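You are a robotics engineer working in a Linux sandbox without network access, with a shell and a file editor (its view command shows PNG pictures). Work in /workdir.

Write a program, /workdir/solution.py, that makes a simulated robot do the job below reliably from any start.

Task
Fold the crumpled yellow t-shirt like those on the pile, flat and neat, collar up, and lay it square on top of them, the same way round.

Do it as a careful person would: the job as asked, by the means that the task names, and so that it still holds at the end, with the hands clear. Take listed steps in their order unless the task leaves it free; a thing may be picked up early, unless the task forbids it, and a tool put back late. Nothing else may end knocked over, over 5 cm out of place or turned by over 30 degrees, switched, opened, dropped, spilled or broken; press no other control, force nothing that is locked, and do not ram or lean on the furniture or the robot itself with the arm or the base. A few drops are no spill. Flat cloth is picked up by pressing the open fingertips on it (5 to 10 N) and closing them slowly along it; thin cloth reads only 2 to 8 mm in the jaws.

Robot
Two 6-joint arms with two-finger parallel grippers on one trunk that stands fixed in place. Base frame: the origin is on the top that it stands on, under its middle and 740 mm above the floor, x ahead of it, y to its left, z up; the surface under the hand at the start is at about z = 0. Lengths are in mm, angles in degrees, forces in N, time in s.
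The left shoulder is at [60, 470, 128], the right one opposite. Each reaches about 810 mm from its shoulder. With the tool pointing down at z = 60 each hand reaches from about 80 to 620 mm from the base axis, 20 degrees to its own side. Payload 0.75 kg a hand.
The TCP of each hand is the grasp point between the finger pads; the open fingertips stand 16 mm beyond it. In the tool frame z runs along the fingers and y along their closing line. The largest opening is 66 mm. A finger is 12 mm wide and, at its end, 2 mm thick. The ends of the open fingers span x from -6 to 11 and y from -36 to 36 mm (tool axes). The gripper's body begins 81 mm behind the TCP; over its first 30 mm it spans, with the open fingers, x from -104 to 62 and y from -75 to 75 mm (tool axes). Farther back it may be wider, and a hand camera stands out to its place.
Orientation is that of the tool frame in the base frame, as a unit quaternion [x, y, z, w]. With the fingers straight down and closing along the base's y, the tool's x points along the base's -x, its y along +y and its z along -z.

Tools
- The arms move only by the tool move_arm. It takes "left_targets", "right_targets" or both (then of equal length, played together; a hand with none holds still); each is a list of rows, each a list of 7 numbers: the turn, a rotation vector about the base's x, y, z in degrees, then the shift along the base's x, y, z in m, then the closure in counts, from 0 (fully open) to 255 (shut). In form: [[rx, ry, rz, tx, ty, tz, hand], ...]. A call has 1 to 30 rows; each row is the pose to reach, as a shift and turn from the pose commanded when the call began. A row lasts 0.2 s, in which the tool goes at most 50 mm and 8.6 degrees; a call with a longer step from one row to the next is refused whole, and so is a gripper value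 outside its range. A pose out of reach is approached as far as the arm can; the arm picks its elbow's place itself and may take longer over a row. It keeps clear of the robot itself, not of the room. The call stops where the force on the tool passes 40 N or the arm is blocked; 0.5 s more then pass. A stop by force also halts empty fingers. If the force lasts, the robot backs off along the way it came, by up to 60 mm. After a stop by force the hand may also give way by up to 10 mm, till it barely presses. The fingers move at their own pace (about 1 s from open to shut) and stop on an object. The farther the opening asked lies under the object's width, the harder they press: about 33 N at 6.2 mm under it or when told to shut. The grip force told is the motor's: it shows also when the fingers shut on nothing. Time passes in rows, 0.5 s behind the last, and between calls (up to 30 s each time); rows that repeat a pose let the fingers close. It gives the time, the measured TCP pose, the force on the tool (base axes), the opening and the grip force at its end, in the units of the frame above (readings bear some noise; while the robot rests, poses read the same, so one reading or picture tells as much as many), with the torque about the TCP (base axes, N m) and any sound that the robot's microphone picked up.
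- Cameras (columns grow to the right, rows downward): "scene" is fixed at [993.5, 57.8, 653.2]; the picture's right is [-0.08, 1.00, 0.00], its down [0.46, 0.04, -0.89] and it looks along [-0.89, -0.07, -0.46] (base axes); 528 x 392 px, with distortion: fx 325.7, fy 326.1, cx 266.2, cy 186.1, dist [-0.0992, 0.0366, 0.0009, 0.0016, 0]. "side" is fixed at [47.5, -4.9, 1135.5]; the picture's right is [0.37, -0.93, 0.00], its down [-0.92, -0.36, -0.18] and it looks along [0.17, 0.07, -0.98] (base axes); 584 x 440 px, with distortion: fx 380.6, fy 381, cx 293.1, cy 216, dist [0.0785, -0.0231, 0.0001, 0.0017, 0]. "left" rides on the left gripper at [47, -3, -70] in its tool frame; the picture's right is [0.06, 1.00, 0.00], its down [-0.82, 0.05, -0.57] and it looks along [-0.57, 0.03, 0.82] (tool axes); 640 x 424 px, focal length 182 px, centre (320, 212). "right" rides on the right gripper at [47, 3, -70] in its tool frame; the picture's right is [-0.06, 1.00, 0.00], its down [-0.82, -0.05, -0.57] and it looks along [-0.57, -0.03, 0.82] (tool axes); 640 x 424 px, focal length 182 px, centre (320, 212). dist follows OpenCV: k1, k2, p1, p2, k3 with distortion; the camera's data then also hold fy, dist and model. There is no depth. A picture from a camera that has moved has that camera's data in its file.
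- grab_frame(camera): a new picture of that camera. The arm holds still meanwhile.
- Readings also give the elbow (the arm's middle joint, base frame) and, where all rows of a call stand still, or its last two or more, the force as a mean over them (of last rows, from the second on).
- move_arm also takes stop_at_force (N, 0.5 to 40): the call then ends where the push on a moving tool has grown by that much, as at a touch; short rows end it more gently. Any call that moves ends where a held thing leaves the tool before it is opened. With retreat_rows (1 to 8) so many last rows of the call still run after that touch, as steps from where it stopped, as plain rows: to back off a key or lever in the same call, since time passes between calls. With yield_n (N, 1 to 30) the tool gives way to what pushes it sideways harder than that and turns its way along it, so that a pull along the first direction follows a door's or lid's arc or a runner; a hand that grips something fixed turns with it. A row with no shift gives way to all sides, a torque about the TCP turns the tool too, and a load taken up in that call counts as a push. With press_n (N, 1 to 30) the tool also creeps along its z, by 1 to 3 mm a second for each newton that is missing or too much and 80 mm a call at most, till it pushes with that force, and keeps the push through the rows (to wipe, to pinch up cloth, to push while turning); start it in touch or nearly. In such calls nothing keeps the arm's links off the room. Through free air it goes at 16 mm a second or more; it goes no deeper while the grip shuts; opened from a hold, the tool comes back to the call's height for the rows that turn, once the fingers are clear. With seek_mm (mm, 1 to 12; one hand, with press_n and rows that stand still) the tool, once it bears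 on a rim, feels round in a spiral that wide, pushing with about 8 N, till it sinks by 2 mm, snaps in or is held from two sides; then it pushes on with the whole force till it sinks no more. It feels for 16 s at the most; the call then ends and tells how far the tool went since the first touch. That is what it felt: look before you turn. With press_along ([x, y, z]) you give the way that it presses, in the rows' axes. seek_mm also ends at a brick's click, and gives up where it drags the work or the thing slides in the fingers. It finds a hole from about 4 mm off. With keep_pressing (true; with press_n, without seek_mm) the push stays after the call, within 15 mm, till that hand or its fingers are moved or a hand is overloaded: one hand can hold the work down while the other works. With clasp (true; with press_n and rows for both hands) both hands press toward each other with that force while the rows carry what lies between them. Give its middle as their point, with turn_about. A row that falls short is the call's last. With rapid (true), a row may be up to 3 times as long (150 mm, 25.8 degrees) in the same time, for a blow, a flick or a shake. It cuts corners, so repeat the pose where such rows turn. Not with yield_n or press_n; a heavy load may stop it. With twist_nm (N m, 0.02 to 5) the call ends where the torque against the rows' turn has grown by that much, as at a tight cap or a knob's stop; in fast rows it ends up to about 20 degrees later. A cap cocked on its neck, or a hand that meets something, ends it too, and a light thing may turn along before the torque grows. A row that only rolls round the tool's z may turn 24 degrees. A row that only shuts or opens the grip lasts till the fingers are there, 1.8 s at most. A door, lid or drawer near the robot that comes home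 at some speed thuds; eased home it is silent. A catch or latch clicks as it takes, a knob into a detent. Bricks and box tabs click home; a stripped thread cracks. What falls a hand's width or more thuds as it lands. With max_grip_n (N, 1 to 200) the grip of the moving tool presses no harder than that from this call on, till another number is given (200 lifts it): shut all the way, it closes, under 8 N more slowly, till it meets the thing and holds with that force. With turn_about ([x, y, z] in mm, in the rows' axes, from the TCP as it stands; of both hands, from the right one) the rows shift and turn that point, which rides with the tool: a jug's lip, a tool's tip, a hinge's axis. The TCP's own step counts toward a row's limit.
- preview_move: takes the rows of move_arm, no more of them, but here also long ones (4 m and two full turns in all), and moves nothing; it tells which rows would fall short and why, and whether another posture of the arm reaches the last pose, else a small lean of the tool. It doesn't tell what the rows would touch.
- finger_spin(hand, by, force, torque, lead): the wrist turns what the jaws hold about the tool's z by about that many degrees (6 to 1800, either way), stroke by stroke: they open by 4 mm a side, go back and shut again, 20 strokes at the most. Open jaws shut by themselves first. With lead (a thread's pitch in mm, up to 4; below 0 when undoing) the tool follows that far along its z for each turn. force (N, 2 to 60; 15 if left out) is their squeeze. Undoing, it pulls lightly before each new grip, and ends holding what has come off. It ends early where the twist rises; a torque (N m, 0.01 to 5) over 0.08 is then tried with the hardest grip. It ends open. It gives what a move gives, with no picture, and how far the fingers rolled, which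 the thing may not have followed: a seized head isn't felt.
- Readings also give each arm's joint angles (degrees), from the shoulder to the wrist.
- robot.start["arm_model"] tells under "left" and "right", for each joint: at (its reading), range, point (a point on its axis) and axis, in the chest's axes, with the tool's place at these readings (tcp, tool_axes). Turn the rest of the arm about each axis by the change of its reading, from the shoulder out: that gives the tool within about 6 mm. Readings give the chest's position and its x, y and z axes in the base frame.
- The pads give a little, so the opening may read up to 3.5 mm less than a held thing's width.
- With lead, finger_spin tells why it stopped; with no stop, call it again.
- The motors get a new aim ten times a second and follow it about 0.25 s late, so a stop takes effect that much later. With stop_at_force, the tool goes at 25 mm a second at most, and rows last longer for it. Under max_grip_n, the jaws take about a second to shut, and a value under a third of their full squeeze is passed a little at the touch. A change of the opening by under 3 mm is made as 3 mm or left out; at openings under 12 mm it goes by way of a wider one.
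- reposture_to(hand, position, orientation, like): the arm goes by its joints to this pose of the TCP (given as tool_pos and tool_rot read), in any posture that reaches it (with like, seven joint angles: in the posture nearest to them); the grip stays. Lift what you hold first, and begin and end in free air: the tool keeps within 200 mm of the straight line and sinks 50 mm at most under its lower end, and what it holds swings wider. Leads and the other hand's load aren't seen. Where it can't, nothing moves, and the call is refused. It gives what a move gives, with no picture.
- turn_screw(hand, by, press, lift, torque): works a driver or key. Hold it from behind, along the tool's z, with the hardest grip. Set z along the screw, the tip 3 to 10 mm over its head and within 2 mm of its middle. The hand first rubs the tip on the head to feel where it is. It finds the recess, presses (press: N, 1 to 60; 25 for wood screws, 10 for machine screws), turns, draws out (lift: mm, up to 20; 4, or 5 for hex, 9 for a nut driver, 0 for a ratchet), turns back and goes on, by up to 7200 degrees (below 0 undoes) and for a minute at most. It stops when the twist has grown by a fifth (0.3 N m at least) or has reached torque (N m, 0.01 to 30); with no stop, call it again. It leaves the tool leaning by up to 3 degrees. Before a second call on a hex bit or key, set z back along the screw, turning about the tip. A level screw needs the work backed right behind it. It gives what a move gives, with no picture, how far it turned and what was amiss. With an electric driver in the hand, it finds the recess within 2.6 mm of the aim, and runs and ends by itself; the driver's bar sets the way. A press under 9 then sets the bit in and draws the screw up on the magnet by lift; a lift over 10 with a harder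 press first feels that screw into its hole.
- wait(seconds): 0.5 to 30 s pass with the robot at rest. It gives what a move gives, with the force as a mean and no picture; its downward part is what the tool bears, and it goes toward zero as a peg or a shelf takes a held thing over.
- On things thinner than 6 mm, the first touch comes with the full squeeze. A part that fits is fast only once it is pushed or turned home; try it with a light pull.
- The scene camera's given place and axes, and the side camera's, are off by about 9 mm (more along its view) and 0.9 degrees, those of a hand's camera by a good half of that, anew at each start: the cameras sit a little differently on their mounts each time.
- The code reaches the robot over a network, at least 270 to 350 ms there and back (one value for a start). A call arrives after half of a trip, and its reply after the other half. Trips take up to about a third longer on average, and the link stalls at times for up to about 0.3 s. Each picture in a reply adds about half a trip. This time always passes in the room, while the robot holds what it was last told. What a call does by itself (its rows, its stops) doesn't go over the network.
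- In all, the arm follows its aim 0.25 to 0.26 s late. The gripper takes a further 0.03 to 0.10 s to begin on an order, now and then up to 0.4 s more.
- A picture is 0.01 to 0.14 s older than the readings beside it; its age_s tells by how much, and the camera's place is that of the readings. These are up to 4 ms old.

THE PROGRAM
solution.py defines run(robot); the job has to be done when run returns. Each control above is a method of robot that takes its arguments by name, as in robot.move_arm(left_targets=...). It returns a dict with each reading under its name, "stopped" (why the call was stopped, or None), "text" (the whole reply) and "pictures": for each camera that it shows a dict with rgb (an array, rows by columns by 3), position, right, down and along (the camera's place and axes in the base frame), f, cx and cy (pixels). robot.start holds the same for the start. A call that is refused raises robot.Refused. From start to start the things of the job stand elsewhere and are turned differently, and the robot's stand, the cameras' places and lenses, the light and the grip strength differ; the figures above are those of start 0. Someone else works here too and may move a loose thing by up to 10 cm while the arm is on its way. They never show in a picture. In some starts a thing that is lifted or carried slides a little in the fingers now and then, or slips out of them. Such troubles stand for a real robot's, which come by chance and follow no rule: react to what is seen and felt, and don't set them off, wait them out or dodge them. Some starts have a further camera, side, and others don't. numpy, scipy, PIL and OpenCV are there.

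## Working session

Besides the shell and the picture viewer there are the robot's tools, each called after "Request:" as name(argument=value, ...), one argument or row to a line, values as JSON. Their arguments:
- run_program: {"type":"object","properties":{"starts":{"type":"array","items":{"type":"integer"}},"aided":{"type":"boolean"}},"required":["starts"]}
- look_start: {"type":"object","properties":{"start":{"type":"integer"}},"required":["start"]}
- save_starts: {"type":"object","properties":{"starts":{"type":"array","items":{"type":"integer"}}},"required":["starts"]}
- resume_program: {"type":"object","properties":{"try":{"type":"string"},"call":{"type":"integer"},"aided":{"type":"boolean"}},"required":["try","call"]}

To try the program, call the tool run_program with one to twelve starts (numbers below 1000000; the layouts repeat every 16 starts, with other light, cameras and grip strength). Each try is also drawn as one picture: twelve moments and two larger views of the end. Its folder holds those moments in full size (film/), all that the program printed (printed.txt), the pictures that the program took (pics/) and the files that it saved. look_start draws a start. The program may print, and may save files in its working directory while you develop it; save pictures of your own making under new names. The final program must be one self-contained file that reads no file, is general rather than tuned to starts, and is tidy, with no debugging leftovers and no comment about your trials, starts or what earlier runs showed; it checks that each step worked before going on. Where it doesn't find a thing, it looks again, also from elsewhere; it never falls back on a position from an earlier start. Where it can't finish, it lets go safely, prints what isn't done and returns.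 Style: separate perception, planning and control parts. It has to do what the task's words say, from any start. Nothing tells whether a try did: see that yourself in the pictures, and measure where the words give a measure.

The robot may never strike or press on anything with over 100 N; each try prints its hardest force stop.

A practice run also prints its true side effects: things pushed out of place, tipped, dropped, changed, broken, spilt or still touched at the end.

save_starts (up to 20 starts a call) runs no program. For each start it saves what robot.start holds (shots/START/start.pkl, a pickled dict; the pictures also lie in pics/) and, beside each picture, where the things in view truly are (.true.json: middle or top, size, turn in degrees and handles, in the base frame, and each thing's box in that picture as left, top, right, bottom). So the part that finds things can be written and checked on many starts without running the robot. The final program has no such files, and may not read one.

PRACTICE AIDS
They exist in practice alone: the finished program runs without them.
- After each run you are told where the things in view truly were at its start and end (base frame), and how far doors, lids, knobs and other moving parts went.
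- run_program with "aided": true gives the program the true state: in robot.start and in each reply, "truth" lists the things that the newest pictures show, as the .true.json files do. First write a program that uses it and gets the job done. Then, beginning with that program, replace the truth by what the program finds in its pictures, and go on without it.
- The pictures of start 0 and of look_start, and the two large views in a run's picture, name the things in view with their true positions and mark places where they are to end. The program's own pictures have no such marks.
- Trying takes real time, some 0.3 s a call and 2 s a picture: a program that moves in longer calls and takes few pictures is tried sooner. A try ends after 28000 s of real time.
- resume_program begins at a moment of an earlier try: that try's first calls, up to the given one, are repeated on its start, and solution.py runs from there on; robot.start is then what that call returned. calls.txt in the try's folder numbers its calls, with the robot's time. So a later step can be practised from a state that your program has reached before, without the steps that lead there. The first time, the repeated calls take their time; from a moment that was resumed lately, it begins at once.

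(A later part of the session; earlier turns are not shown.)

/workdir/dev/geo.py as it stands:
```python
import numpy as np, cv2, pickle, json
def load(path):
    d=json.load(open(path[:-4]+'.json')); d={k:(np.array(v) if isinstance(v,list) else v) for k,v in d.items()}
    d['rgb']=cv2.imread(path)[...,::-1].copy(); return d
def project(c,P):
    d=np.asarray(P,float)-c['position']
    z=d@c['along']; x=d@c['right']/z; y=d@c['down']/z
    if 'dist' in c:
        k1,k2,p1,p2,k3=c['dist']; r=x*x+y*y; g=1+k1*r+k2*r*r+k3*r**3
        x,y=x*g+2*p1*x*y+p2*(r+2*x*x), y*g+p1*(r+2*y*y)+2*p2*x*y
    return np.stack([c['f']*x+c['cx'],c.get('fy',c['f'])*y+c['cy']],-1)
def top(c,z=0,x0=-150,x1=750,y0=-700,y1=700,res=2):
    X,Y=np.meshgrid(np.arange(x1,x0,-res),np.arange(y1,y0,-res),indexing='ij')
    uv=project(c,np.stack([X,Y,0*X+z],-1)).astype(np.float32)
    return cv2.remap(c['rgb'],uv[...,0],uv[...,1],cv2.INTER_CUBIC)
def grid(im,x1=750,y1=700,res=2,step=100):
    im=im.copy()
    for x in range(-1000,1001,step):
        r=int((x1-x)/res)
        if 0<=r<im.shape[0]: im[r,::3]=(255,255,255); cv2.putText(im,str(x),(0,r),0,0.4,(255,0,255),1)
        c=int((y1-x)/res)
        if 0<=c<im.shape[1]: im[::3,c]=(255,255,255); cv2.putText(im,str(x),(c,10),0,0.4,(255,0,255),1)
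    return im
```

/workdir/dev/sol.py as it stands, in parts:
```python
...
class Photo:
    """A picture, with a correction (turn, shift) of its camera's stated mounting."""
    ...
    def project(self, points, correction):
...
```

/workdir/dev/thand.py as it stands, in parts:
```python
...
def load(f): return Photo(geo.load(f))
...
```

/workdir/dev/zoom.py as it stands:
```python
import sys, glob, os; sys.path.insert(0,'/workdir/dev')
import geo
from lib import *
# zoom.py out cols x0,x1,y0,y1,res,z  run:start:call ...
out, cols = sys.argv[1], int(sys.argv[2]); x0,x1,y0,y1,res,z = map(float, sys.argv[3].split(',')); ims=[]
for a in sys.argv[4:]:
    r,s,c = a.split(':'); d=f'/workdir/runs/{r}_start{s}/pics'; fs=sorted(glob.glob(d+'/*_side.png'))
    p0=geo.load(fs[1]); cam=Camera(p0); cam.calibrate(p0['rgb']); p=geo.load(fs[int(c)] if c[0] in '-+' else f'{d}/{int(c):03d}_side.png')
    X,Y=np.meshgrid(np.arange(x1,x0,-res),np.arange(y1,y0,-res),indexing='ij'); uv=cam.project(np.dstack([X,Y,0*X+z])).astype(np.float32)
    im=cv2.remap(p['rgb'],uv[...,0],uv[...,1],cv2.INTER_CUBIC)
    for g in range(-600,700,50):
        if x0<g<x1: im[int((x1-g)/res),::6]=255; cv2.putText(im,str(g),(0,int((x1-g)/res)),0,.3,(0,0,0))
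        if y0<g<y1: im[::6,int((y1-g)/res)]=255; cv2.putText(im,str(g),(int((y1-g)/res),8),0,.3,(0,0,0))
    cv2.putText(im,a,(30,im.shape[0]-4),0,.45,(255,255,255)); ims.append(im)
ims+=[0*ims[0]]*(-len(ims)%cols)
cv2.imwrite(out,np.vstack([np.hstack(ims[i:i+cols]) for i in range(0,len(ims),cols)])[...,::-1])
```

View /workdir/view/a.png

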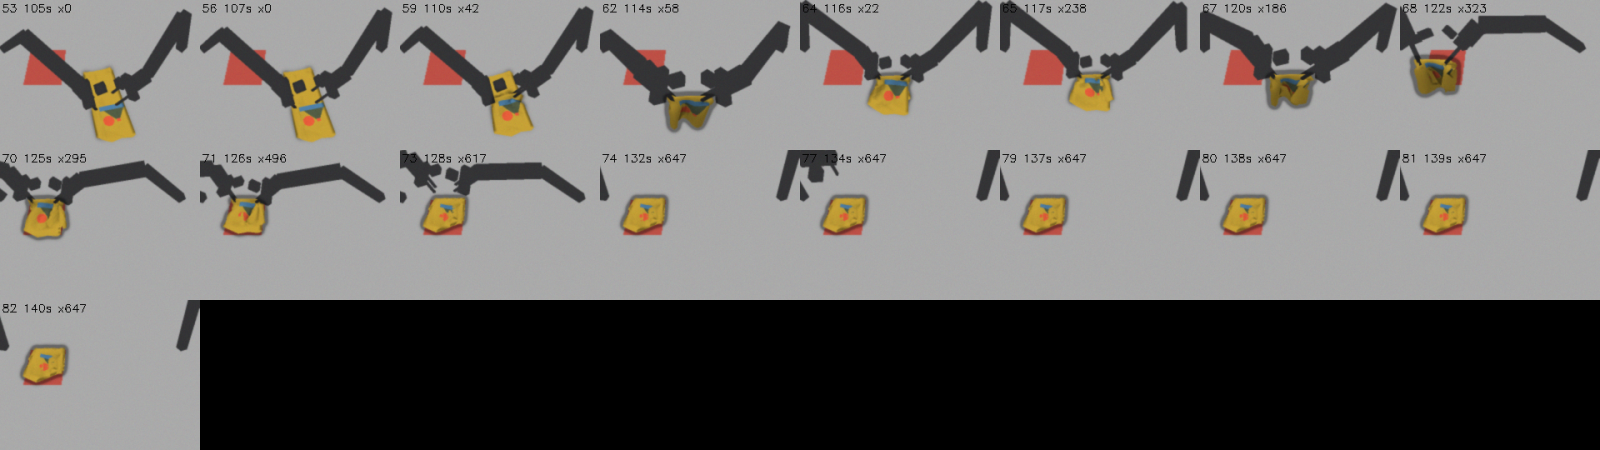

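Request:
run_program(
  starts=[16,29,18,19,20,21,22,23,24,25,26,27],
  aided=true,
)

```text
start 16: the program ran to its end; ended at 121 s after 48 calls; force stops 1, the hardest at 40 N; side effects: none; picture: runs/016_start16/film.png
truly, at the start (base frame, mm): yellow t-shirt middle [162.0, 74.0, 22.0], its own corners (two of the hem, then the upper outer ends) [[109.0, 58.0, 3.0], [167.0, 79.0, 2.0], [186.0, 8.0, 1.0], [135.0, 194.0, 2.0]], the middle of its top edge [213.0, 102.0, 2.0], 22% lying open; flat washing basket middle [485.0, -390.0, 38.0], turned 0.0 degrees; folded red t-shirt middle [135.0, -251.0, 52.0], turned -90.0 degrees; folded white t-shirt middle [143.0, -245.0, 31.0], turned -89.0 degrees; orange middle [575.0, -170.0, 35.0], turned -90.0 degrees; folded teal t-shirt middle [135.0, -253.0, 10.0], turned -91.0 degrees; mug middle [565.0, 590.0, 48.0], turned 110.0 degrees
truly, at the end (base frame, mm): yellow t-shirt middle [329.0, 70.0, 8.0], its own corners (two of the hem, then the upper outer ends) [[109.0, 19.0, 4.0], [113.0, -5.0, 2.0], [416.0, 143.0, 1.0], [443.0, 68.0, 5.0]], the middle of its top edge [521.0, 117.0, 2.0], 47% lying open; flat washing basket middle [485.0, -390.0, 38.0], turned 0.0 degrees; mug middle [565.0, 590.0, 48.0], turned 110.0 degrees; folded red t-shirt middle [133.0, -257.0, 52.0], turned -91.0 degrees; folded white t-shirt middle [143.0, -246.0, 31.0], turned -89.0 degrees; folded teal t-shirt middle [135.0, -254.0, 10.0], turned -91.0 degrees
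Not done: the shirt is not folded and stacked; stopped in row 6 (left hand): the force on the tool passed its limit at 40 N (the readings are from after the stop); the commanded pose is now the measured one

start 29: the program ran to its end; ended at 159 s after 73 calls; force stops 0; side effects: none; picture: runs/016_start29/film.png
truly, at the start (base frame, mm): yellow t-shirt middle [133.0, 158.0, 22.0], its own corners (two of the hem, then the upper outer ends) [[86.0, 128.0, 3.0], [136.0, 164.0, 2.0], [174.0, 101.0, 1.0], [74.0, 266.0, 2.0]], the middle of its top edge [174.0, 199.0, 2.0], 22% lying open; flat washing basket middle [485.0, -390.0, 38.0], turned 0.0 degrees; folded red t-shirt middle [135.0, -251.0, 52.0], turned -90.0 degrees; folded white t-shirt middle [143.0, -245.0, 31.0], turned -89.0 degrees; orange middle [575.0, -170.0, 35.0], turned -90.0 degrees; mug middle [565.0, 590.0, 48.0], turned 110.0 degrees; folded teal t-shirt middle [135.0, -253.0, 10.0], turned -91.0 degrees
truly, at the end (base frame, mm): yellow t-shirt middle [120.0, -258.0, 75.0], its own corners (two of the hem, then the upper outer ends) [[226.0, -215.0, 68.0], [232.0, -311.0, 69.0], [166.0, -241.0, 70.0], [176.0, -283.0, 80.0]], the middle of its top edge [228.0, -258.0, 69.0], 28% lying open; flat washing basket middle [485.0, -390.0, 38.0], turned 0.0 degrees; mug middle [565.0, 590.0, 48.0], turned 110.0 degrees; folded red t-shirt middle [135.0, -254.0, 52.0], turned -90.0 degrees; folded white t-shirt middle [143.0, -245.0, 31.0], turned -89.0 degrees; folded teal t-shirt middle [135.0, -254.0, 10.0], turned -91.0 degrees
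The shirt lies folded on the pile.

start 18: the program ran to its end; ended at 152 s after 73 calls; force stops 0; side effects: none; picture: runs/016_start18/film.png
truly, at the start (base frame, mm): yellow t-shirt middle [161.0, 77.0, 22.0], its own corners (two of the hem, then the upper outer ends) [[105.0, 74.0, 3.0], [167.0, 81.0, 2.0], [168.0, 7.0, 1.0], [162.0, 200.0, 2.0]], the middle of its top edge [216.0, 93.0, 2.0], 22% lying open; flat washing basket middle [485.0, -390.0, 38.0], turned 0.0 degrees; folded red t-shirt middle [135.0, -251.0, 52.0], turned -90.0 degrees; folded white t-shirt middle [143.0, -245.0, 31.0], turned -89.0 degrees; orange middle [575.0, -170.0, 35.0], turned -90.0 degrees; folded teal t-shirt middle [135.0, -253.0, 10.0], turned -91.0 degrees
truly, at the end (base frame, mm): yellow t-shirt middle [118.0, -259.0, 74.0], its own corners (two of the hem, then the upper outer ends) [[234.0, -197.0, 66.0], [198.0, -280.0, 82.0], [170.0, -280.0, 81.0], [188.0, -265.0, 81.0]], the middle of its top edge [228.0, -274.0, 64.0], 31% lying open; flat washing basket middle [485.0, -390.0, 38.0], turned 0.0 degrees; mug middle [565.0, 590.0, 48.0], turned 110.0 degrees; folded red t-shirt middle [135.0, -251.0, 52.0], turned -90.0 degrees; folded white t-shirt middle [143.0, -245.0, 31.0], turned -89.0 degrees; folded teal t-shirt middle [135.0, -253.0, 10.0], turned -91.0 degrees
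Not done: the shirt is not the pile's size; the shirt's edges are off the pile's

start 19: the program ran to its end; ended at 165 s after 73 calls; force stops 0; side effects: none; picture: runs/016_start19/film.png
truly, at the start (base frame, mm): yellow t-shirt middle [145.0, 144.0, 22.0], its own corners (two of the hem, then the upper outer ends) [[89.0, 143.0, 3.0], [151.0, 148.0, 2.0], [150.0, 74.0, 1.0], [150.0, 267.0, 2.0]], the middle of its top edge [201.0, 158.0, 2.0], 22% lying open; flat washing basket middle [485.0, -390.0, 38.0], turned 0.0 degrees; folded red t-shirt middle [135.0, -251.0, 52.0], turned -90.0 degrees; folded white t-shirt middle [143.0, -245.0, 31.0], turned -89.0 degrees; orange middle [575.0, -170.0, 35.0], turned -90.0 degrees; folded teal t-shirt middle [135.0, -253.0, 10.0], turned -91.0 degrees; mug middle [565.0, 590.0, 48.0], turned 110.0 degrees
truly, at the end (base frame, mm): yellow t-shirt middle [124.0, -247.0, 76.0], its own corners (two of the hem, then the upper outer ends) [[217.0, -190.0, 72.0], [224.0, -266.0, 68.0], [160.0, -226.0, 67.0], [201.0, -259.0, 75.0]], the middle of its top edge [234.0, -252.0, 65.0], 28% lying open; flat washing basket middle [485.0, -390.0, 38.0], turned 0.0 degrees; mug middle [565.0, 590.0, 48.0], turned 110.0 degrees; folded red t-shirt middle [135.0, -251.0, 52.0], turned -90.0 degrees; folded white t-shirt middle [143.0, -245.0, 31.0], turned -89.0 degrees; folded teal t-shirt middle [135.0, -253.0, 10.0], turned -91.0 degrees
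The shirt lies folded on the pile.

start 20: the program ran to its end; ended at 151 s after 73 calls; force stops 0; side effects: none; picture: runs/016_start20/film.png
truly, at the start (base frame, mm): yellow t-shirt middle [217.0, 75.0, 22.0], its own corners (two of the hem, then the upper outer ends) [[162.0, 74.0, 3.0], [224.0, 79.0, 2.0], [223.0, 5.0, 1.0], [224.0, 198.0, 2.0]], the middle of its top edge [274.0, 89.0, 2.0], 22% lying open; flat washing basket middle [485.0, -390.0, 38.0], turned 0.0 degrees; folded red t-shirt middle [135.0, -251.0, 52.0], turned -90.0 degrees; folded white t-shirt middle [143.0, -245.0, 31.0], turned -89.0 degrees; orange middle [575.0, -170.0, 35.0], turned -90.0 degrees; folded teal t-shirt middle [135.0, -253.0, 10.0], turned -91.0 degrees
truly, at the end (base frame, mm): yellow t-shirt middle [123.0, -259.0, 74.0], its own corners (two of the hem, then the upper outer ends) [[224.0, -222.0, 66.0], [224.0, -298.0, 70.0], [160.0, -210.0, 73.0], [189.0, -297.0, 78.0]], the middle of its top edge [233.0, -289.0, 68.0], 28% lying open; flat washing basket middle [485.0, -390.0, 38.0], turned 0.0 degrees; mug middle [565.0, 590.0, 48.0], turned 110.0 degrees; folded red t-shirt middle [135.0, -251.0, 52.0], turned -90.0 degrees; folded white t-shirt middle [143.0, -245.0, 31.0], turned -89.0 degrees; folded teal t-shirt middle [135.0, -253.0, 10.0], turned -91.0 degrees
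The shirt lies folded on the pile.

start 21: the program ran to its end; ended at 120 s after 48 calls; force stops 1, the hardest at 40 N; side effects: none; picture: runs/016_start21/film.png
truly, at the start (base frame, mm): yellow t-shirt middle [184.0, 84.0, 22.0], its own corners (two of the hem, then the upper outer ends) [[137.0, 54.0, 3.0], [187.0, 90.0, 2.0], [225.0, 27.0, 1.0], [125.0, 192.0, 2.0]], the middle of its top edge [225.0, 125.0, 2.0], 22% lying open; flat washing basket middle [485.0, -390.0, 38.0], turned 0.0 degrees; folded red t-shirt middle [135.0, -251.0, 52.0], turned -90.0 degrees; folded white t-shirt middle [143.0, -245.0, 31.0], turned -89.0 degrees; orange middle [575.0, -170.0, 35.0], turned -90.0 degrees; folded teal t-shirt middle [135.0, -253.0, 10.0], turned -91.0 degrees
truly, at the end (base frame, mm): yellow t-shirt middle [320.0, 79.0, 8.0], its own corners (two of the hem, then the upper outer ends) [[80.0, 69.0, 2.0], [113.0, 11.0, 2.0], [413.0, 158.0, 7.0], [429.0, 52.0, 6.0]], the middle of its top edge [511.0, 128.0, 2.0], 50% lying open; flat washing basket middle [485.0, -390.0, 38.0], turned 0.0 degrees; mug middle [565.0, 590.0, 48.0], turned 110.0 degrees; folded red t-shirt middle [135.0, -251.0, 52.0], turned -90.0 degrees; folded white t-shirt middle [143.0, -245.0, 31.0], turned -89.0 degrees; folded teal t-shirt middle [135.0, -253.0, 10.0], turned -91.0 degrees
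Not done: the shirt is not folded and stacked; stopped in row 6 (left hand): the force on the tool passed its limit at 40 N (the readings are from after the stop); the commanded pose is now the measured one

start 22: the program ran to its end; ended at 154 s after 76 calls; force stops 0; side effects: none; picture: runs/016_start22/film.png
truly, at the start (base frame, mm): yellow t-shirt middle [166.0, 82.0, 22.0], its own corners (two of the hem, then the upper outer ends) [[111.0, 82.0, 3.0], [172.0, 86.0, 2.0], [171.0, 12.0, 1.0], [174.0, 205.0, 2.0]], the middle of its top edge [223.0, 95.0, 2.0], 22% lying open; flat washing basket middle [485.0, -390.0, 38.0], turned 0.0 degrees; folded red t-shirt middle [135.0, -251.0, 52.0], turned -90.0 degrees; folded white t-shirt middle [143.0, -245.0, 31.0], turned -89.0 degrees; orange middle [575.0, -170.0, 35.0], turned -90.0 degrees; mug middle [565.0, 590.0, 48.0], turned 110.0 degrees; folded teal t-shirt middle [135.0, -253.0, 10.0], turned -91.0 degrees
truly, at the end (base frame, mm): yellow t-shirt middle [118.0, -268.0, 75.0], its own corners (two of the hem, then the upper outer ends) [[232.0, -212.0, 74.0], [239.0, -306.0, 75.0], [165.0, -229.0, 72.0], [158.0, -339.0, 81.0]], the middle of its top edge [217.0, -293.0, 79.0], 28% lying open; flat washing basket middle [485.0, -390.0, 38.0], turned 0.0 degrees; mug middle [565.0, 590.0, 48.0], turned 110.0 degrees; folded red t-shirt middle [134.0, -255.0, 52.0], turned -91.0 degrees; folded white t-shirt middle [143.0, -245.0, 31.0], turned -89.0 degrees; folded teal t-shirt middle [135.0, -254.0, 10.0], turned -91.0 degrees
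Not done: the shirt is not folded and stacked; the collar does not show at the shirt's far end

start 23: the program ran to its end; ended at 131 s after 50 calls; force stops 1, the hardest at 40 N; side effects: none; picture: runs/016_start23/film.png
truly, at the start (base frame, mm): yellow t-shirt middle [106.0, 149.0, 22.0], its own corners (two of the hem, then the upper outer ends) [[52.0, 139.0, 3.0], [112.0, 153.0, 2.0], [123.0, 81.0, 1.0], [92.0, 271.0, 2.0]], the middle of its top edge [159.0, 171.0, 2.0], 22% lying open; flat washing basket middle [485.0, -390.0, 38.0], turned 0.0 degrees; mug middle [565.0, 590.0, 48.0], turned 110.0 degrees; folded red t-shirt middle [135.0, -251.0, 52.0], turned -90.0 degrees; folded white t-shirt middle [143.0, -245.0, 31.0], turned -89.0 degrees; orange middle [575.0, -170.0, 35.0], turned -90.0 degrees; folded teal t-shirt middle [135.0, -253.0, 10.0], turned -91.0 degrees
truly, at the end (base frame, mm): yellow t-shirt middle [327.0, 66.0, 10.0], its own corners (two of the hem, then the upper outer ends) [[106.0, 40.0, 2.0], [115.0, 7.0, 4.0], [422.0, 140.0, 1.0], [428.0, 63.0, 5.0]], the middle of its top edge [517.0, 114.0, 2.0], 52% lying open; flat washing basket middle [485.0, -390.0, 38.0], turned 0.0 degrees; mug middle [565.0, 590.0, 48.0], turned 110.0 degrees; folded red t-shirt middle [135.0, -254.0, 52.0], turned -90.0 degrees; folded white t-shirt middle [143.0, -245.0, 31.0], turned -89.0 degrees; folded teal t-shirt middle [135.0, -253.0, 10.0], turned -91.0 degrees
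Not done: the shirt is not folded and stacked; stopped in row 6 (left hand): the force on the tool passed its limit at 40 N (the readings are from after the stop); the commanded pose is now the measured one

start 24: the program ran to its end; ended at 192 s after 85 calls; force stops 0; side effects: none; picture: runs/016_start24/film.png
truly, at the start (base frame, mm): yellow t-shirt middle [178.0, 84.0, 22.0], its own corners (two of the hem, then the upper outer ends) [[140.0, 44.0, 3.0], [180.0, 91.0, 2.0], [232.0, 39.0, 1.0], [95.0, 175.0, 2.0]], the middle of its top edge [208.0, 134.0, 2.0], 22% lying open; flat washing basket middle [485.0, -390.0, 38.0], turned 0.0 degrees; folded red t-shirt middle [135.0, -251.0, 52.0], turned -90.0 degrees; folded white t-shirt middle [143.0, -245.0, 31.0], turned -89.0 degrees; orange middle [575.0, -170.0, 35.0], turned -90.0 degrees; folded teal t-shirt middle [135.0, -253.0, 10.0], turned -91.0 degrees; mug middle [565.0, 590.0, 48.0], turned 110.0 degrees
truly, at the end (base frame, mm): yellow t-shirt middle [131.0, -255.0, 79.0], its own corners (two of the hem, then the upper outer ends) [[231.0, -265.0, 71.0], [212.0, -282.0, 78.0], [177.0, -207.0, 74.0], [177.0, -307.0, 94.0]], the middle of its top edge [245.0, -256.0, 70.0], 25% lying open; flat washing basket middle [485.0, -390.0, 38.0], turned 0.0 degrees; mug middle [565.0, 590.0, 48.0], turned 110.0 degrees; folded red t-shirt middle [135.0, -251.0, 52.0], turned -90.0 degrees; folded white t-shirt middle [143.0, -245.0, 31.0], turned -89.0 degrees; folded teal t-shirt middle [135.0, -253.0, 10.0], turned -91.0 degrees
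The shirt lies folded on the pile.

start 25: the program ran to its end; ended at 125 s after 49 calls; force stops 1, the hardest at 40 N; side effects: none; picture: runs/016_start25/film.png
truly, at the start (base frame, mm): yellow t-shirt middle [158.0, 151.0, 22.0], its own corners (two of the hem, then the upper outer ends) [[105.0, 134.0, 3.0], [163.0, 156.0, 2.0], [182.0, 85.0, 1.0], [130.0, 270.0, 2.0]], the middle of its top edge [208.0, 179.0, 2.0], 22% lying open; flat washing basket middle [485.0, -390.0, 38.0], turned 0.0 degrees; mug middle [565.0, 590.0, 48.0], turned 110.0 degrees; folded red t-shirt middle [135.0, -251.0, 52.0], turned -90.0 degrees; folded white t-shirt middle [143.0, -245.0, 31.0], turned -89.0 degrees; orange middle [575.0, -170.0, 35.0], turned -90.0 degrees; folded teal t-shirt middle [135.0, -253.0, 10.0], turned -91.0 degrees
truly, at the end (base frame, mm): yellow t-shirt middle [328.0, 83.0, 9.0], its own corners (two of the hem, then the upper outer ends) [[110.0, 42.0, 3.0], [116.0, -9.0, 4.0], [422.0, 128.0, 1.0], [441.0, 87.0, 5.0]], the middle of its top edge [519.0, 135.0, 2.0], 49% lying open; flat washing basket middle [485.0, -390.0, 38.0], turned 0.0 degrees; mug middle [565.0, 590.0, 48.0], turned 110.0 degrees; folded red t-shirt middle [135.0, -253.0, 52.0], turned -90.0 degrees; folded white t-shirt middle [143.0, -245.0, 31.0], turned -89.0 degrees; folded teal t-shirt middle [135.0, -253.0, 10.0], turned -91.0 degrees
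Not done: the shirt is not folded and stacked; stopped in row 7 (left hand): the force on the tool passed its limit at 40 N (the readings are from after the stop); the commanded pose is now the measured one

start 26: the program ran to its end; ended at 155 s after 73 calls; force stops 0; side effects: none; picture: runs/016_start26/film.png
truly, at the start (base frame, mm): yellow t-shirt middle [180.0, 98.0, 22.0], its own corners (two of the hem, then the upper outer ends) [[125.0, 89.0, 3.0], [185.0, 102.0, 2.0], [195.0, 29.0, 1.0], [169.0, 220.0, 2.0]], the middle of its top edge [234.0, 119.0, 2.0], 22% lying open; flat washing basket middle [485.0, -390.0, 38.0], turned 0.0 degrees; mug middle [565.0, 590.0, 48.0], turned 110.0 degrees; folded red t-shirt middle [135.0, -251.0, 52.0], turned -90.0 degrees; folded white t-shirt middle [143.0, -245.0, 31.0], turned -89.0 degrees; orange middle [575.0, -170.0, 35.0], turned -90.0 degrees; folded teal t-shirt middle [135.0, -253.0, 10.0], turned -91.0 degrees
truly, at the end (base frame, mm): yellow t-shirt middle [122.0, -256.0, 76.0], its own corners (two of the hem, then the upper outer ends) [[232.0, -211.0, 68.0], [215.0, -292.0, 72.0], [176.0, -231.0, 69.0], [180.0, -291.0, 86.0]], the middle of its top edge [229.0, -271.0, 67.0], 27% lying open; flat washing basket middle [485.0, -390.0, 38.0], turned 0.0 degrees; mug middle [565.0, 590.0, 48.0], turned 110.0 degrees; folded red t-shirt middle [135.0, -253.0, 52.0], turned -90.0 degrees; folded white t-shirt middle [143.0, -245.0, 31.0], turned -89.0 degrees; folded teal t-shirt middle [135.0, -254.0, 10.0], turned -91.0 degrees
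The shirt lies folded on the pile.

start 27: the program ran to its end; ended at 138 s after 55 calls; force stops 1, the hardest at 40 N; side effects: none; picture: runs/016_start27/film.png
truly, at the start (base frame, mm): yellow t-shirt middle [204.0, 130.0, 22.0], its own corners (two of the hem, then the upper outer ends) [[151.0, 112.0, 3.0], [208.0, 135.0, 2.0], [229.0, 64.0, 1.0], [173.0, 249.0, 2.0]], the middle of its top edge [253.0, 159.0, 2.0], 22% lying open; folded red t-shirt middle [135.0, -251.0, 52.0], turned -90.0 degrees; folded white t-shirt middle [143.0, -245.0, 31.0], turned -89.0 degrees; mug middle [565.0, 590.0, 48.0], turned 110.0 degrees; folded teal t-shirt middle [135.0, -253.0, 10.0], turned -91.0 degrees; orange middle [575.0, -170.0, 35.0], turned -90.0 degrees
truly, at the end (base frame, mm): yellow t-shirt middle [317.0, 66.0, 8.0], its own corners (two of the hem, then the upper outer ends) [[88.0, 36.0, 2.0], [112.0, -4.0, 1.0], [426.0, 131.0, 3.0], [429.0, 64.0, 7.0]], the middle of its top edge [506.0, 120.0, 2.0], 53% lying open; flat washing basket middle [485.0, -390.0, 38.0], turned 0.0 degrees; mug middle [565.0, 590.0, 48.0], turned 110.0 degrees; folded red t-shirt middle [135.0, -256.0, 52.0], turned -90.0 degrees; folded white t-shirt middle [143.0, -246.0, 31.0], turned -89.0 degrees; folded teal t-shirt middle [135.0, -254.0, 10.0], turned -91.0 degrees
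Not done: the shirt is not folded and stacked; stopped in row 7 (left hand): the force on the tool passed its limit at 40 N (the readings are from after the stop); the commanded pose is now the measured one
```

```bash
cd /workdir; for s in 16 21 23 25 27; do echo == $s; sed -n '/STRIP/,$p' runs/016_start$s/log.txt | head -12 | cut -c1-260 | grep -v pic; done
```

```text
== 16
STRIP [108.  18.] 13 [-80.  75.] [-80.  82.] [-82.  80.] [-79.  77.] [-80.  82.] neck [  2. 434.] []
  #41 t=106.3 real=2 cpu=0.2 | r [ 146. -255.  363.] F[-2. -3. -6.] w65.5 
  #43 t=108.8 real=3 cpu=0.1 | r [ 300. -536.  236.] F[ 0. -0.  3.] w65.5 
PILE red [ 130. -258.] 0.4 [178. 214.] 69
  #44 t=111.9 real=4 cpu=0.4 | l [418. 243.  44.] F[ 2. -0.  2.] w66.1 | r [427. -55.  44.] F[1. 1. 3.] w65.5 
  #45 t=114.0 real=3 cpu=0.0 | l [419. 244.  25.] F[-1. -1.  1.] w65.9 | r [425. -58.  22.] F[-1. -1.  1.] w65.3 stopped in row 6 (left hand): the force on the tool passed its limit at 40 N (the readings are from after the stop); the commanded pose is now the 
SETBACK in move : stopped in row 6 (left hand): the force on the tool passed its limit at 40 N (the readings are from after the stop); the commanded pose is now the measured one
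SETBACK in level : stopped in row 6 (left hand): the force on the tool passed its limit at 40 N (the readings are from after the stop); the commanded pose is now the measured one
SETBACK in fold_and_stack : stopped in row 6 (left hand): the force on the tool passed its limit at 40 N (the readings are from after the stop); the commanded pose is now the measured one
  #46 t=116.4 real=2 cpu=0.1 | l [304. 537. 234.] F[ 1.  0. -4.] w66.1 
  #47 t=119.3 real=3 cpu=0.1 | r [ 306. -536.  239.] F[ 2. -0. -3.] w65.5 
== 21
STRIP [100.  28.] 13 [-90.  92.] [-90.  90.] [-86.  85.] [-85.  82.] [-83.  90.] neck [  8. 431.] []
  #41 t=105.8 real=2 cpu=0.1 | r [ 153. -258.  359.] F[-3. -2. -6.] w65.8 
  #43 t=108.2 real=2 cpu=0.1 | r [ 303. -544.  241.] F[ 1. -0.  2.] w65.8 
PILE red [ 133. -252.] 0.9 [178. 215.] 67
  #44 t=111.4 real=3 cpu=0.6 | l [423. 254.  44.] F[1. 1. 2.] w66.0 | r [435. -49.  44.] F[1. 0. 2.] w65.8 
  #45 t=113.3 real=3 cpu=0.0 | l [425. 256.  28.] F[ 1. -2.  2.] w65.8 | r [433. -50.  23.] F[-0.  1.  2.] w65.5 stopped in row 6 (left hand): the force on the tool passed its limit at 40 N (the readings are from after the stop); the commanded pose is now the 
SETBACK in move : stopped in row 6 (left hand): the force on the tool passed its limit at 40 N (the readings are from after the stop); the commanded pose is now the measured one
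SETBACK in level : stopped in row 6 (left hand): the force on the tool passed its limit at 40 N (the readings are from after the stop); the commanded pose is now the measured one
SETBACK in fold_and_stack : stopped in row 6 (left hand): the force on the tool passed its limit at 40 N (the readings are from after the stop); the commanded pose is now the measured one
  #46 t=115.6 real=3 cpu=0.1 | l [304. 538. 234.] F[-0. -0. -4.] w66.0 
  #47 t=118.3 real=3 cpu=0.1 | r [ 305. -534.  242.] F[-0. -0. -4.] w65.8 
== 23
STRIP [102.  23.] 12 [-88.  85.] [-90.  91.] [-90.  90.] [-90.  90.] [-90.  92.] neck [  4. 433.] []
  #43 t=116.4 real=2 cpu=0.1 | r [ 148. -260.  360.] F[-1. -2. -5.] w65.9 
  #45 t=118.9 real=2 cpu=0.0 | r [ 302. -539.  243.] F[ 1. -0.  3.] w65.9 
PILE red [ 135. -258.] 1.1 [179. 215.] 56
  #46 t=122.1 real=3 cpu=0.5 | l [413. 241.  43.] F[1. 0. 2.] w65.5 | r [420. -58.  42.] F[0. 1. 2.] w65.9 
  #47 t=124.2 real=2 cpu=0.0 | l [415. 243.  28.] F[-1.  1.  3.] w65.1 | r [416. -57.  20.] F[-1. -1.  1.] w65.9 stopped in row 6 (left hand): the force on the tool passed its limit at 40 N (the readings are from after the stop); the commanded pose is now the 
SETBACK in move : stopped in row 6 (left hand): the force on the tool passed its limit at 40 N (the readings are from after the stop); the commanded pose is now the measured one
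SETBACK in level : stopped in row 6 (left hand): the force on the tool passed its limit at 40 N (the readings are from after the stop); the commanded pose is now the measured one
SETBACK in fold_and_stack : stopped in row 6 (left hand): the force on the tool passed its limit at 40 N (the readings are from after the stop); the commanded pose is now the measured one
  #48 t=126.5 real=3 cpu=0.0 | l [307. 537. 233.] F[ 0. -0. -3.] w65.5 
  #49 t=129.2 real=2 cpu=0.1 | r [ 304. -534.  239.] F[ 1. -0. -4.] w65.9 
== 25
STRIP [111.  14.] 17 [-90.  88.] [-84.  84.] [-81.  83.] [-81.  82.] [-85.  84.] neck [ -8. 434.] []
  #41 t=108.0 real=2 cpu=0.1 | r [ 153. -257.  362.] F[-2. -3. -5.] w66.1 
  #43 t=110.3 real=2 cpu=0.1 | r [ 304. -540.  243.] F[2. 0. 3.] w66.1 
PILE red [ 134. -255.] 1.1 [180. 217.] 58
  #44 t=113.7 real=4 cpu=0.6 | l [412. 260.  45.] F[2. 0. 2.] w66.1 | r [422. -41.  42.] F[2. 1. 3.] w66.1 
  #45 t=115.8 real=3 cpu=0.0 | l [415. 263.  23.] F[-21.  11.  26.] w64.1 | r [420. -40.  15.] F[ 0. -1. 10.] w66.1 
LEVEL | [419. 255. -14. -44.  22. -35.] lag [-0.  1. 13.] pitch -9.3/-9.0 z -1.4 9.4 F [-21.  11.  26.] 64.1 | [422. -33. -14.  98.   6.  29.] lag [ 0. -2.  5.] pitch -8.1/-9.0 z -8.6 0.8 F [ 0. -1. 10.] 66.1
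  #46 t=118.1 real=2 cpu=0.0 | l [413. 260.  23.] F[-5.  4.  6.] w66.1 | r [423. -41.  16.] F[-2. -2.  1.] w65.8 stopped in row 7 (left hand): the force on the tool passed its limit at 40 N (the readings are from after the stop); the commanded pose is now the 
SETBACK in move : stopped in row 7 (left hand): the force on the tool passed its limit at 40 N (the readings are from after the stop); the commanded pose is now the measured one
SETBACK in level : stopped in row 7 (left hand): the force on the tool passed its limit at 40 N (the readings are from after the stop); the commanded pose is now the measured one
SETBACK in fold_and_stack : stopped in row 7 (left hand): the force on the tool passed its limit at 40 N (the readings are from after the stop); the commanded pose is now the measured one
== 27
STRIP [94. 16.] 13 [-88.  86.] [-88.  89.] [-91.  91.] [-93.  92.] [-96.  98.] neck [ 10. 434.] []
  #47 t=121.5 real=2 cpu=0.1 | r [ 151. -261.  364.] F[-1. -3. -5.] w66.1 
  #49 t=123.8 real=2 cpu=0.0 | r [ 300. -540.  246.] F[ 0. -1.  3.] w66.1 
PILE red [ 133. -261.] 1.8 [180. 217.] 59
  #50 t=127.0 real=3 cpu=0.6 | l [418. 246.  46.] F[1. 0. 2.] w66.1 | r [417. -59.  48.] F[ 1. -0.  2.] w66.1 
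  #51 t=129.1 real=2 cpu=0.0 | l [424. 250.  25.] F[-19.  12.  26.] w64.4 | r [414. -58.  26.] F[ -6. -10.  19.] w66.1 
LEVEL | [428. 238. -14. -47.  22. -39.] lag [ 1.  4. 15.] pitch -8.5/-9.0 z 1.4 11.2 F [-19.  12.  26.] 64.4 | [419. -48. -14.  92.   9.  32.] lag [-2. -4. 16.] pitch -7.5/-9.0 z 2.9 11.6 F [ -6. -10.  19.] 66.1
  #52 t=131.3 real=3 cpu=0.0 | l [421. 246.  24.] F[0. 1. 1.] w66.1 | r [419. -58.  30.] F[ 1. -1.  4.] w65.2 stopped in row 7 (left hand): the force on the tool passed its limit at 40 N (the readings are from after the stop); the commanded pose is now the mea
SETBACK in move : stopped in row 7 (left hand): the force on the tool passed its limit at 40 N (the readings are from after the stop); the commanded pose is now the measured one
SETBACK in level : stopped in row 7 (left hand): the force on the tool passed its limit at 40 N (the readings are from after the stop); the commanded pose is now the measured one
SETBACK in fold_and_stack : stopped in row 7 (left hand): the force on the tool passed its limit at 40 N (the readings are from after the stop); the commanded pose is now the measured one
```

```bash
cd /workdir; for s in 29 18 19 20 22 24 26; do echo == $s; grep -E 'VARIANT|STRIP|LEVEL|EDGE|TAKE|RESULT' runs/016_start$s/log.txt | sed -e 's/TAKE_CREASE/T/' -e 's/  */ /g' -e 's/\. / /g' -e 's/\.\]/]/g'| cut -c1-250; done
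```

```text
== 29
VARIANT inset 44 depth 7 roll 0
STRIP [102 13] 14 [-87 90] [-88 89] [-88 87] [-84 81] [-86 92] neck [ 4 436] []
LEVEL | [426 231 -14 -49 21 -39] lag [-0 1 9] pitch -8.6/-9.0 z -5.1 4.9 F [-12 8 19] 64.6 | [421 -50 -14 93 8 28] lag [ 2 -3 18] pitch -8.6/-9.0 z 4.3 14.3 F [-11 -15 28] 66.0
LEVEL | [426 231 -14 -56 33 -31] lag [ 1 1 13] pitch 8.6/9.0 z 9.1 -0.8 F [-13 10 22] 66.0 | [421 -50 -14 88 -9 28] lag [ 2 -3 21] pitch 9.6/9.0 z 17.3 6.2 F [-14 -16 24] 62.6
LEVELS -2.9 5.2 -3.7 -1.6
T | [309 105 -1 -75 8 -43] lag [-1 1 3] pitch -4.0/-3.7 z 2.2 6.8 F [1 0 2] 66.0 | [329 23 7 104 -5 28] lag [ 1 -0 2] pitch -0.9/-1.6 z 9.5 10.5 F [2 2 8] 66.0
EDGE 11.124999999999993
EDGE 18.16071428571429
T | [292 103 -10 -75 8 -43] lag [ 1 -2 9] pitch -3.4/-3.7 z -0.7 3.2 F [-1 1 9] 66.0 | [320 19 -2 104 -5 28] lag [ 2 2 10] pitch -1.2/-1.6 z 8.6 9.9 F [ 2 1 14] 66.0
EDGE 26.04166666666664
EDGE 25.357142857142858
T | [292 101 12 -75 8 -43] lag [-4 5 -7] pitch -4.8/-3.7 z 2.7 8.2 F [ 1 -2 -2] 6.7 | [319 21 20 104 -5 28] lag [-3 -3 -9] pitch -0.2/-1.6 z 10.9 11.1 F [-1 -0 -0] 7.9
RESULT [-4 -7] 0 [208 223] 0.87 neck [ -2 113] rise 25 []
== 18
VARIANT inset 53 depth 7 roll 0
STRIP [100 19] 11 [-92 89] [-93 94] [-94 95] [-97 94] [-97 99] neck [ 12 435] []
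LEVEL | [422 223 -14 -52 21 -44] lag [ 1 2 14] pitch -8.2/-9.0 z 0.6 10.1 F [-19 12 27] 64.0 | [424 -57 -14 89 10 28] lag [-1 -1 13] pitch -8.6/-9.0 z -0.4 9.6 F [ -7 -10 22] 66.0
LEVEL | [422 223 -14 -60 33 -36] lag [ 2 2 13] pitch 8.3/9.0 z 9.6 -0.0 F [-14 12 25] 66.0 | [424 -57 -14 85 -7 29] lag [ 0 -1 11] pitch 9.4/9.0 z 7.7 -3.2 F [-6 -8 16] 64.4
LEVELS 0.3 -1.8 0.5 2.5
T | [309 103 2 -79 10 -47] lag [ 2 -0 4] pitch 0.2/0.5 z 6.6 6.4 F [-0 0 6] 66.0 | [325 21 0 100 -8 27] lag [ 1 -2 2] pitch 2.5/2.5 z 4.9 2.1 F [-1 -2 3] 66.0
EDGE 18.374999999999993
EDGE 12.625
T | [299 104 -7 -79 10 -47] lag [ 3 -4 11] pitch -0.4/0.5 z 4.9 5.3 F [-0 2 13] 66.0 | [310 17 -9 100 -8 27] lag [ 2 2 10] pitch 2.6/2.5 z 3.6 0.6 F [ 2 2 13] 66.0
EDGE 23.755952380952383
EDGE 25.46428571428572
T | [299 102 15 -79 10 -47] lag [-4 3 -8] pitch -0.5/0.5 z 6.7 7.3 F [ 1 -2 -2] 6.4 | [309 20 13 100 -8 27] lag [ -1 -4 -10] pitch 3.5/2.5 z 5.7 1.6 F [2 2 0] 6.0
RESULT [ -8 -11] -3 [215 227] 0.88 neck [-10 114] rise 24 ["the shirt is not the pile's size", "the shirt's edges are off the pile's"]
== 19
VARIANT inset 34 depth 12 roll 0
STRIP [99 8] 18 [-88 88] [-87 86] [-84 85] [-83 83] [-81 82] neck [ 0 437] []
LEVEL | [414 250 -14 -44 22 -35] lag [-1 -0 10] pitch -9.0/-9.0 z -3.6 6.8 F [-15 8 22] 64.4 | [415 -39 -14 98 6 29] lag [-1 -2 14] pitch -8.2/-9.0 z 0.8 10.3 F [-10 -15 27] 65.9
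LEVEL | [414 250 -14 -51 33 -25] lag [-0 1 9] pitch 9.0/9.0 z 5.7 -4.8 F [-16 9 21] 65.9 | [415 -39 -14 93 -11 27] lag [ 1 -4 16] pitch 9.7/9.0 z 13.0 1.7 F [ -8 -12 21] 63.3
LEVELS -4.2 1.3 1.0 -0.8
T | [299 125 -2 -73 13 -38] lag [-1 0 3] pitch 1.2/1.0 z 2.1 0.7 F [-0 0 3] 65.9 | [329 29 3 108 -8 27] lag [ 1 -1 1] pitch -0.4/-0.8 z 4.9 5.4 F [2 3 7] 65.5
EDGE 6.267857142857144
EDGE 15.892857142857142
T | [277 122 -16 -73 13 -38] lag [ 3 -6 15] pitch 2.3/1.0 z 0.8 -1.8 F [-3 2 17] 65.5 | [319 22 -11 108 -8 27] lag [ 1 3 15] pitch -1.1/-0.8 z 3.8 5.1 F [ 1 1 16] 65.5
EDGE 26.624999999999982
EDGE 24.52380952380952
T | [278 118 11 -73 13 -38] lag [-3 5 -8] pitch -0.1/1.0 z 2.5 2.6 F [ 1 -1 -4] 5.9 | [317 26 16 108 -8 27] lag [ -3 -4 -10] pitch 0.5/-0.8 z 6.6 6.0 F [-2 0 -1] 6.7
RESULT [ 4 -1] 4 [201 220] 0.88 neck [-14 109] rise 23 []
== 20
VARIANT inset 44 depth 12 roll 0
STRIP [101 28] 13 [-87 87] [-86 86] [-84 83] [-81 81] [-82 84] neck [-10 433] []
LEVEL | [424 245 -14 -48 22 -39] lag [-1 2 10] pitch -8.8/-9.0 z -3.4 6.8 F [-15 8 22] 64.6 | [427 -39 -14 92 9 32] lag [ 0 -1 9] pitch -8.4/-9.0 z -4.9 4.8 F [-5 -8 15] 66.0
LEVEL | [424 245 -14 -56 33 -30] lag [ 0 2 11] pitch 8.5/9.0 z 7.3 -2.6 F [-15 11 23] 65.9 | [427 -39 -14 86 -7 32] lag [-1 -2 12] pitch 9.8/9.0 z 8.5 -2.9 F [ -8 -10 17] 64.0
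LEVELS -3.0 -3.9 -0.8 -1.8
T | [306 115 -1 -77 9 -43] lag [1 0 3] pitch -1.0/-0.8 z 1.8 3.0 F [0 1 3] 65.8 | [324 39 -2 103 -6 32] lag [ 1 -2 2] pitch -1.3/-1.8 z 0.3 1.9 F [0 0 3] 65.6
EDGE None
EDGE 17.202380952380956
T | [294 116 -15 -77 9 -43] lag [ 2 -6 14] pitch -0.4/-0.8 z -0.9 -0.5 F [-2 3 16] 65.6 | [313 35 -16 103 -6 32] lag [ 0 3 13] pitch -1.8/-1.8 z -2.8 -0.7 F [ 1 -0 13] 65.8
EDGE None
EDGE 26.499999999999986
T | [295 112 12 -77 9 -43] lag [-4 5 -8] pitch -1.8/-0.8 z 2.6 4.7 F [ 1 -0 -4] 7.4 | [312 39 11 103 -6 32] lag [ -2 -5 -11] pitch -0.4/-1.8 z -0.2 0.2 F [ 2 2 -1] 7.7
RESULT [-10 -4] -5 [199 224] 0.89 neck [-18 114] rise 24 []
== 22
VARIANT inset 34 depth 7 roll 11
STRIP [107 18] 18 [-89 85] [-84 85] [-79 81] [-76 74] [-77 74] neck [ -8 436] []
LEVEL | [419 263 -14 -43 23 -34] lag [ 1 -0 9] pitch -8.8/-9.0 z -5.1 5.2 F [-17 7 23] 64.4 | [421 -27 -14 99 5 33] lag [ 2 -2 8] pitch -7.8/-9.0 z -5.9 3.2 F [-4 -8 16] 66.0
LEVEL | [419 263 -14 -49 33 -24] lag [2 1 9] pitch 9.1/9.0 z 5.6 -4.9 F [-15 8 20] 66.0 | [421 -27 -14 93 -11 31] lag [ 0 -0 8] pitch 9.3/9.0 z 4.4 -6.3 F [-1 -3 12] 64.8
LEVELS -5.0 -6.1 -0.1 0.4
T | [304 130 -3 -72 12 -38] lag [ 1 -0 5] pitch 0.2/-0.1 z 1.9 1.7 F [-2 0 7] 65.8 | [332 42 -4 108 -10 30] lag [ 2 -1 2] pitch 0.5/0.4 z -1.5 -2.1 F [3 3 8] 65.6
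EDGE 8.339285714285715
EDGE 11.895989974937345
T | [284 127 -12 -72 12 -38] lag [ 2 -5 12] pitch 1.0/-0.1 z 1.0 -0.1 F [-4 1 12] 65.8 | [317 37 -13 108 -10 30] lag [ 2 3 11] pitch -0.2/0.4 z -2.2 -1.9 F [ 1 -2 11] 65.6
EDGE 26.678571428571434
EDGE 24.249999999999982
T | [285 124 10 -72 12 -38] lag [-4 4 -8] pitch -1.0/-0.1 z 1.7 2.8 F [ 2 -1 -3] 6.4 | [316 39 9 108 -10 30] lag [ -0 -4 -11] pitch 1.7/0.4 z -0.9 -2.9 F [ 1 3 -0] 7.8
== 24
VARIANT inset 53 depth 7 roll 11
STRIP [99 24] 14 [-77 80] [-81 81] [-81 78] [-77 76] [-78 79] neck [ -4 434] []
LEVEL | [439 246 -14 -46 23 -38] lag [1 0 9] pitch -8.6/-9.0 z -5.2 4.7 F [-10 6 17] 65.0 | [434 -36 -14 92 8 44] lag [ 5 -3 18] pitch -8.2/-9.0 z 4.0 13.5 F [ -6 -11 20] 65.9
LEVEL | [439 246 -14 -53 34 -29] lag [2 1 9] pitch 8.5/9.0 z 5.0 -4.9 F [-12 7 18] 65.9 | [434 -36 -14 85 -6 44] lag [ 1 -1 22] pitch 8.8/9.0 z 18.5 8.3 F [-14 -16 23] 63.6
LEVELS -5.1 6.1 -0.3 -3.7
T | [308 101 -3 -76 10 -43] lag [-1 0 3] pitch -0.1/-0.3 z 0.4 0.6 F [-1 1 3] 65.9 | [321 49 8 105 -7 43] lag [ 2 -2 2] pitch -3.5/-3.7 z 10.3 14.3 F [1 1 4] 65.7
EDGE None
EDGE None
T | [296 100 -12 -76 10 -43] lag [ 1 -2 10] pitch 0.1/-0.3 z -1.8 -2.0 F [-2 1 10] 65.9 | [309 46 -1 105 -7 43] lag [1 0 9] pitch -3.3/-3.7 z 8.5 12.4 F [ 0 -1 9] 65.7
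EDGE None
EDGE None
T | [296 98 10 -76 10 -43] lag [-3 4 -7] pitch -1.2/-0.3 z 2.1 3.5 F [ 2 -2 -2] 6.4 | [309 48 21 105 -7 43] lag [ -3 -3 -10] pitch -2.4/-3.7 z 9.7 12.5 F [0 2 0] 6.4
RESULT [-2 5] -1 [172 226] 0.93 neck [ -4 115] rise 22 []
== 26
VARIANT inset 44 depth 12 roll 11
STRIP [98 18] 16 [-82 86] [-84 85] [-85 81] [-84 81] [-83 90] neck [ 4 433] []
LEVEL | [427 254 -14 -44 22 -35] lag [ 2 1 11] pitch -8.7/-9.0 z -3.2 6.9 F [-16 7 22] 63.8 | [417 -34 -14 96 6 36] lag [ 1 -1 11] pitch -8.2/-9.0 z -2.2 7.4 F [-5 -9 17] 65.9
LEVEL | [427 254 -14 -51 33 -24] lag [ 0 1 11] pitch 9.1/9.0 z 7.3 -3.3 F [-19 11 22] 65.9 | [417 -34 -14 90 -9 36] lag [-1 -2 13] pitch 9.7/9.0 z 9.8 -1.4 F [-10 -12 18] 63.1
LEVELS -3.2 -1.8 0.1 -0.6
T | [300 114 -1 -74 11 -38] lag [ 3 -0 5] pitch 0.0/0.1 z 3.5 3.5 F [ 2 -1 3] 65.7 | [321 38 0 106 -9 35] lag [ 1 -3 3] pitch -0.3/-0.6 z 2.9 3.3 F [1 1 4] 65.9
EDGE 19.428571428571427
EDGE 16.999999999999986
T | [291 116 -15 -74 11 -38] lag [ 4 -5 15] pitch -0.4/0.1 z -0.3 0.2 F [-2 2 16] 65.9 | [311 34 -14 106 -9 35] lag [ 2 4 15] pitch -0.8/-0.6 z 0.7 1.7 F [ 0 -0 14] 65.9
EDGE 28.791666666666654
EDGE 25.29166666666665
T | [292 112 12 -74 11 -38] lag [-3 5 -8] pitch -0.9/0.1 z 3.7 4.7 F [ 2 -3 -4] 7.2 | [310 38 13 106 -9 35] lag [ -3 -2 -11] pitch 0.6/-0.6 z 2.6 2.0 F [-0 1 -0] 7.2
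RESULT [-3 -5] -6 [200 217] 0.88 neck [ -6 109] rise 29 []
```

```bash
cd /workdir; rm -f view/*.png; S="29 18 19 20 22 24 26"; python3 dev/zoom.py view/b.png 7 -20,290,-375,-125,1.1,85 $(for s in $S; do echo 016:$s:-1; done); python3 dev/zoom.py view/c.png 7 120,430,-135,115,1.1,15 $(for s in $S; do echo 016:$s:-3; done); python3 - <<'E'
import glob, cv2, numpy as np, sys
sys.path.insert(0,'/workdir/dev'); import geo, sol
rows=[]
for k,x,y0,top in ((0,440,-135,300),(1,285,-375,330)):
  ims=[]
  for s in (29,18,19,20,22,24,26):
    sc=sorted(glob.glob(f'/workdir/runs/016_start{s}/pics/*_scene.png'))[1:]
    p=sol.Photo(geo.load(sc[k])); Z,Y=np.meshgrid(np.arange(top,top-310,-1.1),np.arange(y0,y0+250,1.1),indexing='ij'); uv=p.project(np.dstack([0*Y+x,Y,Z]),np.zeros(6)).astype(np.float32)
    ims.append(cv2.remap(p.data['rgb'],uv[...,0],uv[...,1],cv2.INTER_CUBIC)[...,::-1][::-1,::-1][::-1])
  rows.append(np.hstack(ims))
b,c=cv2.imread('view/b.png'),cv2.imread('view/c.png')
cv2.imwrite('view/a.png',np.vstack([rows[0],c,rows[1],b]))
E
```

```text
(no output)
```

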